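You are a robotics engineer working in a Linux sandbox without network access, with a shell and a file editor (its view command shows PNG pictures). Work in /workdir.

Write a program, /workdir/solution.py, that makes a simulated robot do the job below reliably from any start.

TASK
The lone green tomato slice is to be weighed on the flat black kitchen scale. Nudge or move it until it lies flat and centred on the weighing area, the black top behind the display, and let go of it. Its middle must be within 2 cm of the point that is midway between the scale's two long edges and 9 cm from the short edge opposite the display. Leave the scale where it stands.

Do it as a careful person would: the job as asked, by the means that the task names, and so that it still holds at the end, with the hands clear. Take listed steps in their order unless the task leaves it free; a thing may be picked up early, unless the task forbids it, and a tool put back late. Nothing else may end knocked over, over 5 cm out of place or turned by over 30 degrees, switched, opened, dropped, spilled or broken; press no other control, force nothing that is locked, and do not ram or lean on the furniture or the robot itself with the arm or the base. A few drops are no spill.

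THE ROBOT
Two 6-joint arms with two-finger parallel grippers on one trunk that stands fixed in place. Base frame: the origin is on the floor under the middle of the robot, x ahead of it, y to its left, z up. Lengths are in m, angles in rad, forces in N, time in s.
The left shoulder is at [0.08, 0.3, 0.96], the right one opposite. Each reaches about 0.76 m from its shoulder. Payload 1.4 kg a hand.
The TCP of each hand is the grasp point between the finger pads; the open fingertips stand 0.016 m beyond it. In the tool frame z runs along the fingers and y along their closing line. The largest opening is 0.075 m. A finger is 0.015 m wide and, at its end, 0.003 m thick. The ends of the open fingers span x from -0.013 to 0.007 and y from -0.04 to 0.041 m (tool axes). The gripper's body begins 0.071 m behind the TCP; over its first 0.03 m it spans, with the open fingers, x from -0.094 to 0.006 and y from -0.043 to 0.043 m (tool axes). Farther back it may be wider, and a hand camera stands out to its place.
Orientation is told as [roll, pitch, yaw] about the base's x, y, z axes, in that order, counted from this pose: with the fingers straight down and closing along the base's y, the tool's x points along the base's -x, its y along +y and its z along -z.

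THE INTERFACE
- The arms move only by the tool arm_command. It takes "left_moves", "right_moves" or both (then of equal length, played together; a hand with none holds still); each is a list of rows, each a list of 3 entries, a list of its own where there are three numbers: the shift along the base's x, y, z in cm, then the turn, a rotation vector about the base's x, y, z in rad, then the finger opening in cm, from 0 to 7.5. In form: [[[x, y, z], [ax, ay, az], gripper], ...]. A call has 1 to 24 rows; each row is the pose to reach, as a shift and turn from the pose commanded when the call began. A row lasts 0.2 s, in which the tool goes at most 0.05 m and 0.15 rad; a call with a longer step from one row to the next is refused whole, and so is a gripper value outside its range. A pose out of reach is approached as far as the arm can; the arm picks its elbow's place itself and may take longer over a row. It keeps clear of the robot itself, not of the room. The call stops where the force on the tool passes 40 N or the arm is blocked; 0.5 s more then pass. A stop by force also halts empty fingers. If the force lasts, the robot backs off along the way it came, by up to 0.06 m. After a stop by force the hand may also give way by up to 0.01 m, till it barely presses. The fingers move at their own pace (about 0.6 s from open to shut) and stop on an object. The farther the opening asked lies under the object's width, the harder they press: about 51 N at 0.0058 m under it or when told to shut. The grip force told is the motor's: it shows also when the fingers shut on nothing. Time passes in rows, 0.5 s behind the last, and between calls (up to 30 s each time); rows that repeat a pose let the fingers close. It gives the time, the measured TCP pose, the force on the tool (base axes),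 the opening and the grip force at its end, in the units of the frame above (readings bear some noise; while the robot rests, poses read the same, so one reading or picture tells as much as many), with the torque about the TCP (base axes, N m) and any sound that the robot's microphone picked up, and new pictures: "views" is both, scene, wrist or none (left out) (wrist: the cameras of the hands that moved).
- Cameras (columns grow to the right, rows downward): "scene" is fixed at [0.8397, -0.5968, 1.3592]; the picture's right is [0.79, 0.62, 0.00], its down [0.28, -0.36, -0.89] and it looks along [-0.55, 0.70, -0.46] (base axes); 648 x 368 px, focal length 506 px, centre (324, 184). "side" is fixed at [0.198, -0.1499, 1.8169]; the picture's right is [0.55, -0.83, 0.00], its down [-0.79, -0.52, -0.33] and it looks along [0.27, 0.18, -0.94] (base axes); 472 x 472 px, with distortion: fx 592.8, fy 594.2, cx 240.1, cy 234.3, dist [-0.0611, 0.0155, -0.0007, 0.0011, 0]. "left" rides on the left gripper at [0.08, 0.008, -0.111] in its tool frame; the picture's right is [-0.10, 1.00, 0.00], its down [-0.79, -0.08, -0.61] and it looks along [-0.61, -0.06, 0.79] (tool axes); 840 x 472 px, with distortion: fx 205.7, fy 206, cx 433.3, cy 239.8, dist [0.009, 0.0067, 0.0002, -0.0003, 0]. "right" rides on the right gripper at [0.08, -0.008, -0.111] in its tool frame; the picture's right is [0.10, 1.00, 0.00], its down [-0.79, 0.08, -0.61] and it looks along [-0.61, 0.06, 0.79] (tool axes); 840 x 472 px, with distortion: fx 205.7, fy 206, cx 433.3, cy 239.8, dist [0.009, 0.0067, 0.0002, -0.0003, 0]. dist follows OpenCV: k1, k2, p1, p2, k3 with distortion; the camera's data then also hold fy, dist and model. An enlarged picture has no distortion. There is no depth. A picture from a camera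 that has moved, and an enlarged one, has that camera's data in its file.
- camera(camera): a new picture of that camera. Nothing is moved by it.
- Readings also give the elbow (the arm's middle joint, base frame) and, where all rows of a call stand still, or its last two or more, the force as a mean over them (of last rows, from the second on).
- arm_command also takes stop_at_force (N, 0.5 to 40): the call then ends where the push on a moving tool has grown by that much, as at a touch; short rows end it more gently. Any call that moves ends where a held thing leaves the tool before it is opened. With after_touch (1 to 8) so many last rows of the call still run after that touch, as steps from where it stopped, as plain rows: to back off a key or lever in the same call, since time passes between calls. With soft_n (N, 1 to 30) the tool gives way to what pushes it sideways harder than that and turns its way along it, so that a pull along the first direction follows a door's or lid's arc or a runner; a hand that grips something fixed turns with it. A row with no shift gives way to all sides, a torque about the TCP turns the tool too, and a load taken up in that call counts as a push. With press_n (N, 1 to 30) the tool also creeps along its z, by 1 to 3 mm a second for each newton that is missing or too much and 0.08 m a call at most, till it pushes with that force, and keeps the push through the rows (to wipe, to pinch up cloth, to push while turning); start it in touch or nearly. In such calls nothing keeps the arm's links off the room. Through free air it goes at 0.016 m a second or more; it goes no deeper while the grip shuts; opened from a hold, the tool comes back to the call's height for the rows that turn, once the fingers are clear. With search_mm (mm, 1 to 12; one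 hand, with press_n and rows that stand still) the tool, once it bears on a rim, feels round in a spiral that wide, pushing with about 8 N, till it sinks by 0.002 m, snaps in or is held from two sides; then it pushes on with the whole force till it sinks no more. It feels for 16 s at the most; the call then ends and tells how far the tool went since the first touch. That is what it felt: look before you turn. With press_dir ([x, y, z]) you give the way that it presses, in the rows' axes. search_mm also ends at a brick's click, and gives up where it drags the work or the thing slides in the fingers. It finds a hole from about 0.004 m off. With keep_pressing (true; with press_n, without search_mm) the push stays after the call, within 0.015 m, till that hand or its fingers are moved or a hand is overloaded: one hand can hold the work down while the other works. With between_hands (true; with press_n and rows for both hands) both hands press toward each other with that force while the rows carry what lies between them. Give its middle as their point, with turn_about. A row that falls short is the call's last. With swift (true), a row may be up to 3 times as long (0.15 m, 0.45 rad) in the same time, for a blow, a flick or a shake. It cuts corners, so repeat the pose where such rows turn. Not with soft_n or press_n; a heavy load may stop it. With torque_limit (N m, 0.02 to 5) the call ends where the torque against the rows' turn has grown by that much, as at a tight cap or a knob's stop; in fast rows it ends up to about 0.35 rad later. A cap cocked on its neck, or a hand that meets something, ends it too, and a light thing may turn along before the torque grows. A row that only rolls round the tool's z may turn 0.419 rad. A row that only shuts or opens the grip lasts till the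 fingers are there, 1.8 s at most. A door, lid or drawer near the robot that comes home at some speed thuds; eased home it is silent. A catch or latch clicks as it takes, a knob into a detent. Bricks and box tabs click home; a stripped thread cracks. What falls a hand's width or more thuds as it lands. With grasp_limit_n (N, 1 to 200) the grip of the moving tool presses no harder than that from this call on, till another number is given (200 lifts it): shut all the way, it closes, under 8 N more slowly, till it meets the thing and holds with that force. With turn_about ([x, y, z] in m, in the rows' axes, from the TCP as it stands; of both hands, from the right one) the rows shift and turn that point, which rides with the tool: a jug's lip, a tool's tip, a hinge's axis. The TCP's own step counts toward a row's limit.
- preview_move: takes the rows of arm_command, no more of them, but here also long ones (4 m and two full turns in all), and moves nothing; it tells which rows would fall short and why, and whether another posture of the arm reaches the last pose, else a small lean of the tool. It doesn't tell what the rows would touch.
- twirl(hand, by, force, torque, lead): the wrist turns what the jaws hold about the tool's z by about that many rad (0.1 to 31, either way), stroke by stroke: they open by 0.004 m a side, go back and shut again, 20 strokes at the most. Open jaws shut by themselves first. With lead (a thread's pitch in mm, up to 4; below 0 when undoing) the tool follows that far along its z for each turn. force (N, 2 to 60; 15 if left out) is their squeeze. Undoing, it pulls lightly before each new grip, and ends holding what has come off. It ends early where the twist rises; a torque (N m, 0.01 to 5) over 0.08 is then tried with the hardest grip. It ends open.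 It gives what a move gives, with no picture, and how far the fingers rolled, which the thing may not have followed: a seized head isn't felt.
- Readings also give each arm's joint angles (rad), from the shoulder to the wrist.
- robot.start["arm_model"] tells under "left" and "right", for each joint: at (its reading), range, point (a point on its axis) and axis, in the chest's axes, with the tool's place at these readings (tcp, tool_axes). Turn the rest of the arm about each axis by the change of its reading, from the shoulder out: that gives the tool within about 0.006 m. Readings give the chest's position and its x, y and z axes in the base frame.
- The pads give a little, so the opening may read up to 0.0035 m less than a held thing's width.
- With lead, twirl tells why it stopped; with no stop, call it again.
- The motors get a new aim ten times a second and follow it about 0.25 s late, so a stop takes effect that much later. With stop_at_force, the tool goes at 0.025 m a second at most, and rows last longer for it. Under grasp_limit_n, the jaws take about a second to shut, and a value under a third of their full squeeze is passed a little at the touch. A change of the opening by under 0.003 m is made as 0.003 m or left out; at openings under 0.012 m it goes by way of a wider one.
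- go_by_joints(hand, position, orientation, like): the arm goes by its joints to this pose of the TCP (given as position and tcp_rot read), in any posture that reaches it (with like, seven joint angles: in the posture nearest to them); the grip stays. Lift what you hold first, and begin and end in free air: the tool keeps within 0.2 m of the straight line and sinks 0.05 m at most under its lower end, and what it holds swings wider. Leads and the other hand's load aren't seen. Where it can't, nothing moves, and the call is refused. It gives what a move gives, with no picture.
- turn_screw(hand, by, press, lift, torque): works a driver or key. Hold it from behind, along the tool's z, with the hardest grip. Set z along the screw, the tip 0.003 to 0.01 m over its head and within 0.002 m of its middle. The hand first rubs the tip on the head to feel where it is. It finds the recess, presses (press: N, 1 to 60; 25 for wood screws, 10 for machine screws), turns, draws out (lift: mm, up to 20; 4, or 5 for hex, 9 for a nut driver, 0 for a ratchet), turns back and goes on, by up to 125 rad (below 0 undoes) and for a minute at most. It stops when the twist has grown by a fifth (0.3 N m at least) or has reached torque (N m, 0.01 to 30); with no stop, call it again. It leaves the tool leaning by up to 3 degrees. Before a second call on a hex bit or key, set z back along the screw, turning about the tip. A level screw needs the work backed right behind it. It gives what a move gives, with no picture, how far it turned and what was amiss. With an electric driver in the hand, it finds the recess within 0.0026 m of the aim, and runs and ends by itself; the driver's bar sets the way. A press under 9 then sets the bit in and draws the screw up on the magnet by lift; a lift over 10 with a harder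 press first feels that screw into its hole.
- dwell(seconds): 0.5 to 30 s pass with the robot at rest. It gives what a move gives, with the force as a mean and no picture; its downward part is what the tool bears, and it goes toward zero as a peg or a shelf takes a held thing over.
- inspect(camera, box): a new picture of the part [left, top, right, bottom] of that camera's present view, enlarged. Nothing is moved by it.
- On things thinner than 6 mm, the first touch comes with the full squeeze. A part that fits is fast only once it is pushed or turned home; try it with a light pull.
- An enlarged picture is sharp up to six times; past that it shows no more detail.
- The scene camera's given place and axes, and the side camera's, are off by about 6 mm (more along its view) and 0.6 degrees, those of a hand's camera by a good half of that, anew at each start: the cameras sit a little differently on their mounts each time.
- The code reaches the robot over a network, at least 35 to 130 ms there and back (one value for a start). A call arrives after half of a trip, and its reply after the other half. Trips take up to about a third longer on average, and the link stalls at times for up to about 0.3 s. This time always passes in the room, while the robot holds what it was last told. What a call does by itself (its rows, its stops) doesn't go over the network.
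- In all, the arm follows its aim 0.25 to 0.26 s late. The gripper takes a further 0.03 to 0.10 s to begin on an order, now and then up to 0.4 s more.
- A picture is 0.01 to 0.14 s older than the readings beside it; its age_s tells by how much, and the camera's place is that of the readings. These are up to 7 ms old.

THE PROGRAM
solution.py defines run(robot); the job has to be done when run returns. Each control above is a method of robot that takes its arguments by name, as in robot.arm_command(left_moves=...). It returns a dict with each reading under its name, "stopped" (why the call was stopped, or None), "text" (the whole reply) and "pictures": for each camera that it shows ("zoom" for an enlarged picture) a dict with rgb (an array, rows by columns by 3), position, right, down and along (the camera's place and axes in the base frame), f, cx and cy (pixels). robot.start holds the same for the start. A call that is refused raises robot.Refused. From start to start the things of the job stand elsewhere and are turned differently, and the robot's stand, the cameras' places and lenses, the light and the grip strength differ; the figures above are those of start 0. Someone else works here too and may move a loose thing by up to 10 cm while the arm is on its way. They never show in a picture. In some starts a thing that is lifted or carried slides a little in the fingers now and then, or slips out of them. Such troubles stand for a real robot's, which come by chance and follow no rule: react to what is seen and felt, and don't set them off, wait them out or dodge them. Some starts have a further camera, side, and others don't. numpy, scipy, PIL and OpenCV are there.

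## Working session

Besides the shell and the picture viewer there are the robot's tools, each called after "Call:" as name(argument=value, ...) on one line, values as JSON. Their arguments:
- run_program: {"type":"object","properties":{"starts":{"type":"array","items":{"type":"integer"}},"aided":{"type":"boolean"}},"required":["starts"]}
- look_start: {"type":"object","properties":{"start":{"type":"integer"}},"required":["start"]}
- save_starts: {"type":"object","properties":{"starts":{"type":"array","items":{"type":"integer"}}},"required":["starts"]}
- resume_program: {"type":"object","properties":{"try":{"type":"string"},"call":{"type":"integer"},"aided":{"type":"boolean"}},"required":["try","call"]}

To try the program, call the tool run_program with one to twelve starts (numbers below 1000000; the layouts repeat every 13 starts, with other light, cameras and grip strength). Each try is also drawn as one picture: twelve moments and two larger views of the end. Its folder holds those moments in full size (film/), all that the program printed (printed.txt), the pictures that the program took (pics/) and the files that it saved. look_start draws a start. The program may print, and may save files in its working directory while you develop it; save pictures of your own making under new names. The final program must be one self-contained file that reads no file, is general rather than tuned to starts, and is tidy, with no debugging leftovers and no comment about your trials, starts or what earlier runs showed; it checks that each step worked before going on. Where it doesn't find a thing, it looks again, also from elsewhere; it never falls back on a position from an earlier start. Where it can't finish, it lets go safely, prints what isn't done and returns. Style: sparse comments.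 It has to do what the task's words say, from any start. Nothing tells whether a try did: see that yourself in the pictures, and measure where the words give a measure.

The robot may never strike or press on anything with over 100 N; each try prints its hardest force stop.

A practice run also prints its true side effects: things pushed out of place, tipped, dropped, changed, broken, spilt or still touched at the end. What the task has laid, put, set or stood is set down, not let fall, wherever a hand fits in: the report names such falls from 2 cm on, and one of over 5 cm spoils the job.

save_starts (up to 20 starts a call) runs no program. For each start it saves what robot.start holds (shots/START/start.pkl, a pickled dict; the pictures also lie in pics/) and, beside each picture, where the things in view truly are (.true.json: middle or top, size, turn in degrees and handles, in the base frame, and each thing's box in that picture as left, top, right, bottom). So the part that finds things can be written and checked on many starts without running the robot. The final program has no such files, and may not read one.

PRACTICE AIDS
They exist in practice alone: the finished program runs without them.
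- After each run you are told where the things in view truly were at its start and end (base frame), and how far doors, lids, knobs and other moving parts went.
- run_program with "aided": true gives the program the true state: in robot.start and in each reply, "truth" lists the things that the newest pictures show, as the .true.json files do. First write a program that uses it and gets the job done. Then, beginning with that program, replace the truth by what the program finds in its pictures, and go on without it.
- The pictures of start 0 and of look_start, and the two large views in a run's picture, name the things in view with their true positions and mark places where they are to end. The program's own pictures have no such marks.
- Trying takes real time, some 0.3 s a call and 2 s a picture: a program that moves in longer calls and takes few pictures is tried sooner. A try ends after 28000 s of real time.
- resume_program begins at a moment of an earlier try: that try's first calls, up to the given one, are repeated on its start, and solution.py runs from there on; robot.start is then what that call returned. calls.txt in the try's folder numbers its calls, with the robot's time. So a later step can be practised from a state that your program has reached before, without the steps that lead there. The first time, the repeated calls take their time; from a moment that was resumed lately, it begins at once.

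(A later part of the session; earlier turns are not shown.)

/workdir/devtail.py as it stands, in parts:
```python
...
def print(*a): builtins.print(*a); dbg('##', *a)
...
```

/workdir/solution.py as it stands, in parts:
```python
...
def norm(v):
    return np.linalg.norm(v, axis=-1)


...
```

Call:
run_program(starts=[264112,264113,264114,264115,264116,264117,264118,264119,264120,264121,264122,264123])

```text
start 264112: the program ran to its end; ended at 41 s after 29 calls; force stops 0; side effects: none; picture: runs/030_start264112/film.png
truly, at the start (base frame, m): green tomato slice middle [0.556, -0.116, 0.933], turned -73.0 degrees; kitchen scale pan top [0.5, -0.108, 0.928], turned -45.0 degrees; kitchen scale tare button middle [0.465, -0.221, 0.929], slid to -0.0 (shut 0.0, open 0.002); kitchen scale middle [0.487, -0.121, 0.919], turned -45.0 degrees; sunflower oil bottle middle [0.672, 0.148, 1.046], turned -45.0 degrees; measuring jug middle [0.699, -0.333, 0.982], turned -15.0 degrees; lid middle [0.672, 0.148, 1.177], turned -45.0 degrees; cupboard door middle [0.524, -0.271, 0.515], turned to 0.0 degrees (shut 0.0, open 94.0)
truly, at the end (base frame, m): green tomato slice middle [0.5, -0.108, 0.933], turned -71.0 degrees; kitchen scale pan top [0.5, -0.108, 0.928], turned -45.0 degrees; kitchen scale tare button middle [0.465, -0.221, 0.929], slid to -0.0 (shut 0.0, open 0.002); kitchen scale middle [0.487, -0.121, 0.919], turned -45.0 degrees; sunflower oil bottle middle [0.672, 0.148, 1.046], turned -45.0 degrees; measuring jug middle [0.699, -0.333, 0.982], turned -15.0 degrees; lid middle [0.672, 0.148, 1.177], turned -45.0 degrees
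truly, parts that move: kitchen scale tare button slides from 0 (shut) to 2 (open) mm: -0 at the start, -0 to -0 on the way, -0 at the end; cupboard door turns from 0 (shut) to 94 (open) degrees: 0 at the start, 0 to 0 on the way, 0 at the end
Done: the slice lies 0.1 cm from the middle of the weighing area.

start 264113: the program ran to its end; ended at 41 s after 27 calls; force stops 0; side effects: none; picture: runs/030_start264113/film.png
truly, at the start (base frame, m): green tomato slice middle [0.58, 0.021, 0.933], turned 1.0 degrees; kitchen scale pan top [0.535, 0.014, 0.928], turned -45.0 degrees; kitchen scale tare button middle [0.5, -0.098, 0.929], slid to -0.0 (shut 0.0, open 0.002); kitchen scale middle [0.522, 0.001, 0.919], turned -45.0 degrees; measuring jug middle [0.735, -0.211, 0.982], turned -15.0 degrees; sunflower oil bottle middle [0.707, 0.184, 1.046], turned -45.0 degrees; cupboard door middle [0.559, -0.236, 0.515], turned to 0.0 degrees (shut 0.0, open 94.0); lid middle [0.707, 0.184, 1.177], turned -45.0 degrees
truly, at the end (base frame, m): green tomato slice middle [0.541, 0.012, 0.933], turned -2.0 degrees; kitchen scale pan top [0.535, 0.014, 0.928], turned -45.0 degrees; kitchen scale tare button middle [0.5, -0.098, 0.929], slid to -0.0 (shut 0.0, open 0.002); kitchen scale middle [0.522, 0.001, 0.919], turned -45.0 degrees; sunflower oil bottle middle [0.707, 0.184, 1.046], turned -45.0 degrees; measuring jug middle [0.735, -0.211, 0.982], turned -15.0 degrees; lid middle [0.707, 0.184, 1.177], turned -45.0 degrees; cupboard door middle [0.559, -0.236, 0.515], turned to 0.0 degrees (shut 0.0, open 94.0)
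truly, parts that move: kitchen scale tare button slides from 0 (shut) to 2 (open) mm: -0 at the start, -0 to -0 on the way, -0 at the end; cupboard door turns from 0 (shut) to 94 (open) degrees: 0 at the start, 0 to 0 on the way, 0 at the end
Done: the slice lies 0.7 cm from the middle of the weighing area.

start 264114: the program ran to its end; ended at 39 s after 23 calls; force stops 0; side effects: none; picture: runs/030_start264114/film.png
truly, at the start (base frame, m): green tomato slice middle [0.5, 0.035, 0.933], turned 169.0 degrees; kitchen scale pan top [0.51, -0.028, 0.928], turned -45.0 degrees; kitchen scale tare button middle [0.475, -0.14, 0.929], slid to -0.0 (shut 0.0, open 0.002); kitchen scale middle [0.497, -0.04, 0.919], turned -45.0 degrees; measuring jug middle [0.709, -0.252, 0.982], turned -15.0 degrees; sunflower oil bottle middle [0.707, 0.255, 1.046], turned -45.0 degrees; cupboard door middle [0.559, -0.165, 0.515], turned to 0.0 degrees (shut 0.0, open 94.0); lid middle [0.707, 0.255, 1.177], turned -45.0 degrees
truly, at the end (base frame, m): green tomato slice middle [0.514, -0.024, 0.933], turned 165.0 degrees; kitchen scale pan top [0.51, -0.028, 0.928], turned -45.0 degrees; kitchen scale tare button middle [0.475, -0.14, 0.929], slid to -0.0 (shut 0.0, open 0.002); kitchen scale middle [0.497, -0.04, 0.919], turned -45.0 degrees; measuring jug middle [0.709, -0.252, 0.982], turned -15.0 degrees; sunflower oil bottle middle [0.707, 0.255, 1.046], turned -45.0 degrees; lid middle [0.707, 0.255, 1.177], turned -45.0 degrees; cupboard door middle [0.559, -0.165, 0.515], turned to 0.0 degrees (shut 0.0, open 94.0)
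truly, parts that move: kitchen scale tare button slides from 0 (shut) to 2 (open) mm: -0 at the start, -0 to -0 on the way, -0 at the end; cupboard door turns from 0 (shut) to 94 (open) degrees: 0 at the start, 0 to 0 on the way, 0 at the end
Done: the slice lies 0.4 cm from the middle of the weighing area.

start 264115: the program ran to its end; ended at 37 s after 23 calls; force stops 0; side effects: none; picture: runs/030_start264115/film.png
truly, at the start (base frame, m): green tomato slice middle [0.609, -0.073, 0.933], turned -65.0 degrees; kitchen scale pan top [0.643, -0.095, 0.928], turned -45.0 degrees; kitchen scale tare button middle [0.609, -0.207, 0.929], slid to -0.0 (shut 0.0, open 0.002); sunflower oil bottle middle [0.636, 0.255, 1.046], turned -45.0 degrees; kitchen scale middle [0.631, -0.107, 0.919], turned -45.0 degrees; lid middle [0.636, 0.255, 1.177], turned -45.0 degrees; cupboard door middle [0.489, -0.165, 0.515], turned to 0.0 degrees (shut 0.0, open 94.0); buttermilk carton middle [0.771, 0.106, 1.026], turned -35.0 degrees
truly, at the end (base frame, m): green tomato slice middle [0.643, -0.092, 0.933], turned -67.0 degrees; kitchen scale pan top [0.643, -0.095, 0.928], turned -45.0 degrees; kitchen scale tare button middle [0.609, -0.207, 0.929], slid to -0.0 (shut 0.0, open 0.002); kitchen scale middle [0.631, -0.107, 0.919], turned -45.0 degrees; sunflower oil bottle middle [0.636, 0.255, 1.046], turned -45.0 degrees; lid middle [0.636, 0.255, 1.177], turned -45.0 degrees; lid middle [0.771, 0.106, 1.141], turned -35.0 degrees; buttermilk carton middle [0.771, 0.106, 1.026], turned -35.0 degrees; measuring jug middle [0.843, -0.319, 0.982], turned -15.0 degrees
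truly, parts that move: kitchen scale tare button slides from 0 (shut) to 2 (open) mm: -0 at the start, -0 to -0 on the way, -0 at the end; cupboard door turns from 0 (shut) to 94 (open) degrees: 0 at the start, 0 to 0 on the way, 0 at the end
Done: the slice lies 0.3 cm from the middle of the weighing area.

start 264116: the program ran to its end; ended at 40 s after 27 calls; force stops 0; side effects: none; picture: runs/030_start264116/film.png
truly, at the start (base frame, m): green tomato slice middle [0.626, -0.104, 0.933], turned 133.0 degrees; kitchen scale pan top [0.607, -0.058, 0.928], turned -45.0 degrees; kitchen scale tare button middle [0.572, -0.17, 0.929], slid to -0.0 (shut 0.0, open 0.002); sunflower oil bottle middle [0.636, 0.255, 1.046], turned -45.0 degrees; kitchen scale middle [0.594, -0.071, 0.919], turned -45.0 degrees; lid middle [0.636, 0.255, 1.177], turned -45.0 degrees; cupboard door middle [0.489, -0.165, 0.515], turned to 0.0 degrees (shut 0.0, open 94.0); measuring jug middle [0.806, -0.282, 0.982], turned -15.0 degrees; buttermilk carton middle [0.771, 0.106, 1.026], turned -35.0 degrees
truly, at the end (base frame, m): green tomato slice middle [0.606, -0.058, 0.933], turned 137.0 degrees; kitchen scale pan top [0.607, -0.058, 0.928], turned -45.0 degrees; kitchen scale tare button middle [0.572, -0.17, 0.929], slid to -0.0 (shut 0.0, open 0.002); kitchen scale middle [0.594, -0.071, 0.919], turned -45.0 degrees; sunflower oil bottle middle [0.636, 0.255, 1.046], turned -45.0 degrees; lid middle [0.636, 0.255, 1.177], turned -45.0 degrees; measuring jug middle [0.806, -0.282, 0.982], turned -15.0 degrees; lid middle [0.771, 0.106, 1.141], turned -35.0 degrees; buttermilk carton middle [0.771, 0.106, 1.026], turned -35.0 degrees
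truly, parts that move: kitchen scale tare button slides from 0 (shut) to 2 (open) mm: -0 at the start, -0 to -0 on the way, -0 at the end; cupboard door turns from 0 (shut) to 94 (open) degrees: 0 at the start, 0 to 0 on the way, 0 at the end
Done: the slice lies 0.1 cm from the middle of the weighing area.

start 264117: the program ran to its end; ended at 37 s after 25 calls; force stops 0; side effects: none; picture: runs/030_start264117/film.png
truly, at the start (base frame, m): green tomato slice middle [0.646, -0.061, 0.933], turned -159.0 degrees; kitchen scale pan top [0.623, -0.074, 0.928], turned -45.0 degrees; kitchen scale tare button middle [0.588, -0.187, 0.929], slid to -0.0 (shut 0.0, open 0.002); sunflower oil bottle middle [0.636, 0.255, 1.046], turned -45.0 degrees; kitchen scale middle [0.61, -0.087, 0.919], turned -45.0 degrees; lid middle [0.636, 0.255, 1.177], turned -45.0 degrees; cupboard door middle [0.489, -0.165, 0.515], turned to 0.0 degrees (shut 0.0, open 94.0); measuring jug middle [0.822, -0.299, 0.982], turned -15.0 degrees; buttermilk carton middle [0.771, 0.106, 1.026], turned -35.0 degrees
truly, at the end (base frame, m): green tomato slice middle [0.623, -0.071, 0.933], turned -158.0 degrees; kitchen scale pan top [0.623, -0.074, 0.928], turned -45.0 degrees; kitchen scale tare button middle [0.588, -0.187, 0.929], slid to -0.0 (shut 0.0, open 0.002); kitchen scale middle [0.61, -0.087, 0.919], turned -45.0 degrees; sunflower oil bottle middle [0.636, 0.255, 1.046], turned -45.0 degrees; lid middle [0.636, 0.255, 1.177], turned -45.0 degrees; measuring jug middle [0.822, -0.299, 0.982], turned -15.0 degrees; lid middle [0.771, 0.106, 1.141], turned -35.0 degrees; buttermilk carton middle [0.771, 0.106, 1.026], turned -35.0 degrees
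truly, parts that move: kitchen scale tare button slides from 0 (shut) to 2 (open) mm: -0 at the start, -0 to -0 on the way, -0 at the end; cupboard door turns from 0 (shut) to 94 (open) degrees: 0 at the start, 0 to 0 on the way, 0 at the end
Done: the slice lies 0.3 cm from the middle of the weighing area.

start 264118: the program ran to its end; ended at 37 s after 25 calls; force stops 0; side effects: none; picture: runs/030_start264118/film.png
truly, at the start (base frame, m): green tomato slice middle [0.531, 0.069, 0.933], turned -146.0 degrees; kitchen scale pan top [0.52, 0.029, 0.928], turned -45.0 degrees; kitchen scale tare button middle [0.485, -0.083, 0.929], slid to -0.0 (shut 0.0, open 0.002); kitchen scale middle [0.507, 0.016, 0.919], turned -45.0 degrees; sunflower oil bottle middle [0.672, 0.219, 1.046], turned -45.0 degrees; measuring jug middle [0.719, -0.195, 0.982], turned -15.0 degrees; cupboard door middle [0.524, -0.2, 0.515], turned to 0.0 degrees (shut 0.0, open 94.0); lid middle [0.672, 0.219, 1.177], turned -45.0 degrees
truly, at the end (base frame, m): green tomato slice middle [0.524, 0.025, 0.933], turned -149.0 degrees; kitchen scale pan top [0.52, 0.029, 0.928], turned -45.0 degrees; kitchen scale tare button middle [0.485, -0.083, 0.929], slid to -0.0 (shut 0.0, open 0.002); kitchen scale middle [0.507, 0.016, 0.919], turned -45.0 degrees; sunflower oil bottle middle [0.672, 0.219, 1.046], turned -45.0 degrees; lid middle [0.672, 0.219, 1.177], turned -45.0 degrees; measuring jug middle [0.719, -0.195, 0.982], turned -15.0 degrees; cupboard door middle [0.524, -0.2, 0.515], turned to 0.0 degrees (shut 0.0, open 94.0)
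truly, parts that move: kitchen scale tare button slides from 0 (shut) to 2 (open) mm: -0 at the start, -0 to -0 on the way, -0 at the end; cupboard door turns from 0 (shut) to 94 (open) degrees: 0 at the start, 0 to 0 on the way, 0 at the end
Done: the slice lies 0.5 cm from the middle of the weighing area.

start 264119: the program ran to its end; ended at 39 s after 27 calls; force stops 0; side effects: none; picture: runs/030_start264119/film.png
truly, at the start (base frame, m): green tomato slice middle [0.472, -0.129, 0.933], turned -97.0 degrees; kitchen scale pan top [0.511, -0.097, 0.928], turned -45.0 degrees; kitchen scale tare button middle [0.477, -0.209, 0.929], slid to -0.0 (shut 0.0, open 0.002); kitchen scale middle [0.499, -0.11, 0.919], turned -45.0 degrees; measuring jug middle [0.71, -0.322, 0.982], turned -15.0 degrees; sunflower oil bottle middle [0.707, 0.184, 1.046], turned -45.0 degrees; cupboard door middle [0.559, -0.236, 0.515], turned to 0.0 degrees (shut 0.0, open 94.0)
truly, at the end (base frame, m): green tomato slice middle [0.513, -0.099, 0.933], turned -96.0 degrees; kitchen scale pan top [0.511, -0.097, 0.928], turned -45.0 degrees; kitchen scale tare button middle [0.477, -0.209, 0.929], slid to -0.0 (shut 0.0, open 0.002); kitchen scale middle [0.499, -0.11, 0.919], turned -45.0 degrees; sunflower oil bottle middle [0.707, 0.184, 1.046], turned -45.0 degrees; measuring jug middle [0.71, -0.322, 0.982], turned -15.0 degrees; lid middle [0.707, 0.184, 1.177], turned -45.0 degrees
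truly, parts that move: kitchen scale tare button slides from 0 (shut) to 2 (open) mm: -0 at the start, -0 to -0 on the way, -0 at the end; cupboard door turns from 0 (shut) to 94 (open) degrees: 0 at the start, 0 to 0 on the way, 0 at the end
Done: the slice lies 0.3 cm from the middle of the weighing area.

start 264120: the program ran to its end; ended at 40 s after 23 calls; force stops 0; side effects: none; picture: runs/030_start264120/film.png
truly, at the start (base frame, m): green tomato slice middle [0.492, 0.005, 0.933], turned 156.0 degrees; kitchen scale pan top [0.554, -0.005, 0.928], turned -45.0 degrees; kitchen scale tare button middle [0.519, -0.117, 0.929], slid to -0.0 (shut 0.0, open 0.002); sunflower oil bottle middle [0.636, 0.255, 1.046], turned -45.0 degrees; kitchen scale middle [0.541, -0.018, 0.919], turned -45.0 degrees; measuring jug middle [0.753, -0.229, 0.982], turned -15.0 degrees; lid middle [0.636, 0.255, 1.177], turned -45.0 degrees; cupboard door middle [0.489, -0.165, 0.515], turned to 0.0 degrees (shut 0.0, open 94.0); buttermilk carton middle [0.771, 0.106, 1.026], turned -35.0 degrees
truly, at the end (base frame, m): green tomato slice middle [0.553, -0.004, 0.933], turned 162.0 degrees; kitchen scale pan top [0.554, -0.005, 0.928], turned -45.0 degrees; kitchen scale tare button middle [0.519, -0.117, 0.929], slid to -0.0 (shut 0.0, open 0.002); kitchen scale middle [0.541, -0.018, 0.919], turned -45.0 degrees; sunflower oil bottle middle [0.636, 0.255, 1.046], turned -45.0 degrees; lid middle [0.636, 0.255, 1.177], turned -45.0 degrees; measuring jug middle [0.753, -0.229, 0.982], turned -15.0 degrees; lid middle [0.771, 0.106, 1.141], turned -35.0 degrees; buttermilk carton middle [0.771, 0.106, 1.026], turned -35.0 degrees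; cupboard door middle [0.489, -0.165, 0.515], turned to 0.0 degrees (shut 0.0, open 94.0)
truly, parts that move: kitchen scale tare button slides from 0 (shut) to 2 (open) mm: -0 at the start, -0 to -0 on the way, -0 at the end; cupboard door turns from 0 (shut) to 94 (open) degrees: 0 at the start, 0 to 0 on the way, 0 at the end
Done: the slice lies 0.2 cm from the middle of the weighing area.

start 264121: the program ran to its end; ended at 40 s after 27 calls; force stops 0; side effects: none; picture: runs/030_start264121/film.png
truly, at the start (base frame, m): green tomato slice middle [0.566, -0.001, 0.933], turned 173.0 degrees; kitchen scale pan top [0.579, -0.03, 0.928], turned -45.0 degrees; kitchen scale tare button middle [0.544, -0.143, 0.929], slid to -0.0 (shut 0.0, open 0.002); sunflower oil bottle middle [0.636, 0.255, 1.046], turned -45.0 degrees; kitchen scale middle [0.566, -0.043, 0.919], turned -45.0 degrees; lid middle [0.636, 0.255, 1.177], turned -45.0 degrees; measuring jug middle [0.779, -0.256, 0.982], turned -15.0 degrees; cupboard door middle [0.489, -0.165, 0.515], turned to 0.0 degrees (shut 0.0, open 94.0); buttermilk carton middle [0.771, 0.106, 1.026], turned -35.0 degrees
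truly, at the end (base frame, m): green tomato slice middle [0.581, -0.029, 0.933], turned 172.0 degrees; kitchen scale pan top [0.579, -0.03, 0.928], turned -45.0 degrees; kitchen scale tare button middle [0.544, -0.143, 0.929], slid to -0.0 (shut 0.0, open 0.002); kitchen scale middle [0.566, -0.043, 0.919], turned -45.0 degrees; sunflower oil bottle middle [0.636, 0.255, 1.046], turned -45.0 degrees; lid middle [0.636, 0.255, 1.177], turned -45.0 degrees; lid middle [0.771, 0.106, 1.141], turned -35.0 degrees; buttermilk carton middle [0.771, 0.106, 1.026], turned -35.0 degrees; measuring jug middle [0.779, -0.256, 0.982], turned -15.0 degrees; cupboard door middle [0.489, -0.165, 0.515], turned to 0.0 degrees (shut 0.0, open 94.0)
truly, parts that move: kitchen scale tare button slides from 0 (shut) to 2 (open) mm: -0 at the start, -0 to -0 on the way, -0 at the end; cupboard door turns from 0 (shut) to 94 (open) degrees: 0 at the start, 0 to 0 on the way, 0 at the end
Done: the slice lies 0.2 cm from the middle of the weighing area.

start 264122: the program ran to its end; ended at 42 s after 26 calls; force stops 0; side effects: none; picture: runs/030_start264122/film.png
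truly, at the start (base frame, m): green tomato slice middle [0.552, -0.119, 0.935], turned 2.0 degrees; kitchen scale pan top [0.573, -0.035, 0.928], turned -45.0 degrees; kitchen scale tare button middle [0.538, -0.148, 0.929], slid to -0.0 (shut 0.0, open 0.002); sunflower oil bottle middle [0.672, 0.148, 1.046], turned -45.0 degrees; kitchen scale middle [0.56, -0.048, 0.919], turned -45.0 degrees; lid middle [0.672, 0.148, 1.177], turned -45.0 degrees; cupboard door middle [0.524, -0.271, 0.515], turned to 0.0 degrees (shut 0.0, open 94.0)
truly, at the end (base frame, m): green tomato slice middle [0.571, -0.037, 0.933], turned 9.0 degrees; kitchen scale pan top [0.573, -0.035, 0.928], turned -45.0 degrees; kitchen scale tare button middle [0.538, -0.148, 0.929], slid to -0.0 (shut 0.0, open 0.002); kitchen scale middle [0.56, -0.048, 0.919], turned -45.0 degrees; sunflower oil bottle middle [0.672, 0.148, 1.046], turned -45.0 degrees; lid middle [0.672, 0.148, 1.177], turned -45.0 degrees; measuring jug middle [0.771, -0.26, 0.982], turned -15.0 degrees; lid middle [0.806, 0.0, 1.141], turned -35.0 degrees; buttermilk carton middle [0.806, 0.0, 1.026], turned -35.0 degrees
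truly, parts that move: kitchen scale tare button slides from 0 (shut) to 2 (open) mm: -0 at the start, -0 to -0 on the way, -0 at the end; cupboard door turns from 0 (shut) to 94 (open) degrees: 0 at the start, 0 to 0 on the way, 0 at the end
Done: the slice lies 0.3 cm from the middle of the weighing area.

start 264123: the program ran to its end; ended at 17 s after 6 calls; force stops 0; side effects: sink is still touched; picture: runs/030_start264123/film.png
truly, at the start (base frame, m): green tomato slice middle [0.431, -0.434, 0.933], turned 38.0 degrees; kitchen scale pan top [0.468, -0.481, 0.928], turned -90.0 degrees; kitchen scale tare button middle [0.364, -0.535, 0.929], slid to -0.0 (shut 0.0, open 0.002); kitchen scale middle [0.45, -0.481, 0.919], turned -90.0 degrees
truly, at the end (base frame, m): green tomato slice middle [0.431, -0.434, 0.933], turned 38.0 degrees; kitchen scale pan top [0.468, -0.481, 0.928], turned -90.0 degrees; kitchen scale tare button middle [0.364, -0.535, 0.929], slid to -0.0 (shut 0.0, open 0.002); kitchen scale middle [0.45, -0.481, 0.919], turned -90.0 degrees
truly, parts that move: kitchen scale tare button slides from 0 (shut) to 2 (open) mm: -0 at the start, -0 to -0 on the way, -0 at the end
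Not done: the slice isn't centred on the scale (a hand is wedged against something, and moving it would take force).
```

```bash
cd /workdir && cmp solution.py runs/030_start264123/solution.py && echo "same file as tried" && grep -nE "truth|open\(|pickle|imwrite|import " solution.py; python - <<'E'
import numpy as np
# true end place of the slice, true middle of the scale (its long axis runs at 45 degrees)
rows={100:((.539,.017),(.522,.001)),101:((.512,-.025),(.497,-.04)),102:((.644,-.094),(.631,-.107)),103:((.607,-.06),(.594,-.071)),
104:((.627,-.07),(.61,-.087)),105:((.523,.032),(.507,.016)),106:((.513,-.099),(.499,-.11)),107:((.553,-.004),(.541,-.018)),
108:((.58,-.029),(.566,-.043)),109:((.572,-.035),(.56,-.048)),111:((.548,-.065),(.532,-.08)),112:((.5,-.108),(.487,-.121)),
113:((.541,.012),(.522,.001)),114:((.514,-.024),(.497,-.04)),115:((.643,-.092),(.631,-.107)),116:((.606,-.058),(.594,-.071)),
117:((.623,-.071),(.61,-.087)),118:((.524,.025),(.507,.016)),119:((.513,-.099),(.499,-.11)),120:((.553,-.004),(.541,-.018)),
121:((.581,-.029),(.566,-.043)),122:((.571,-.037),(.56,-.048))}
d=[1000*np.linalg.norm(np.array(a)-np.array(m)-0.02*np.array([.7071,.7071])) for a,m in rows.values()]
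print(len(d),'max',round(max(d),1),'mean',round(np.mean(d),1))
E
```

```text
same file as tried
6:from copy import copy
8:import cv2
9:import numpy as np
10:from scipy.ndimage import gaussian_filter1d
11:from scipy.spatial.transform import Rotation
22 max 5.9 mean 2.7
```

View /workdir/runs/030_start264113/film.png

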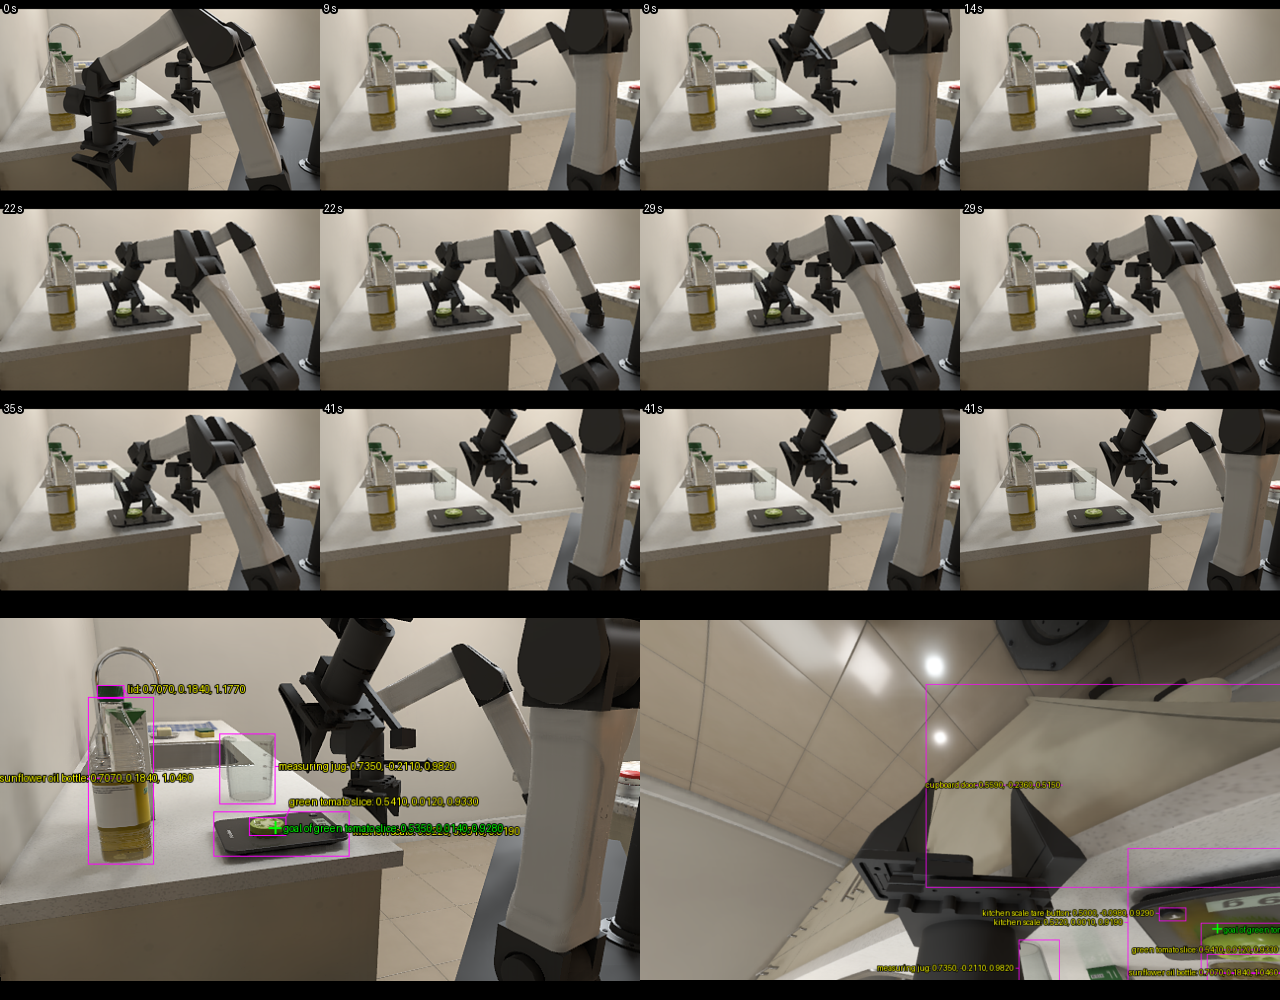

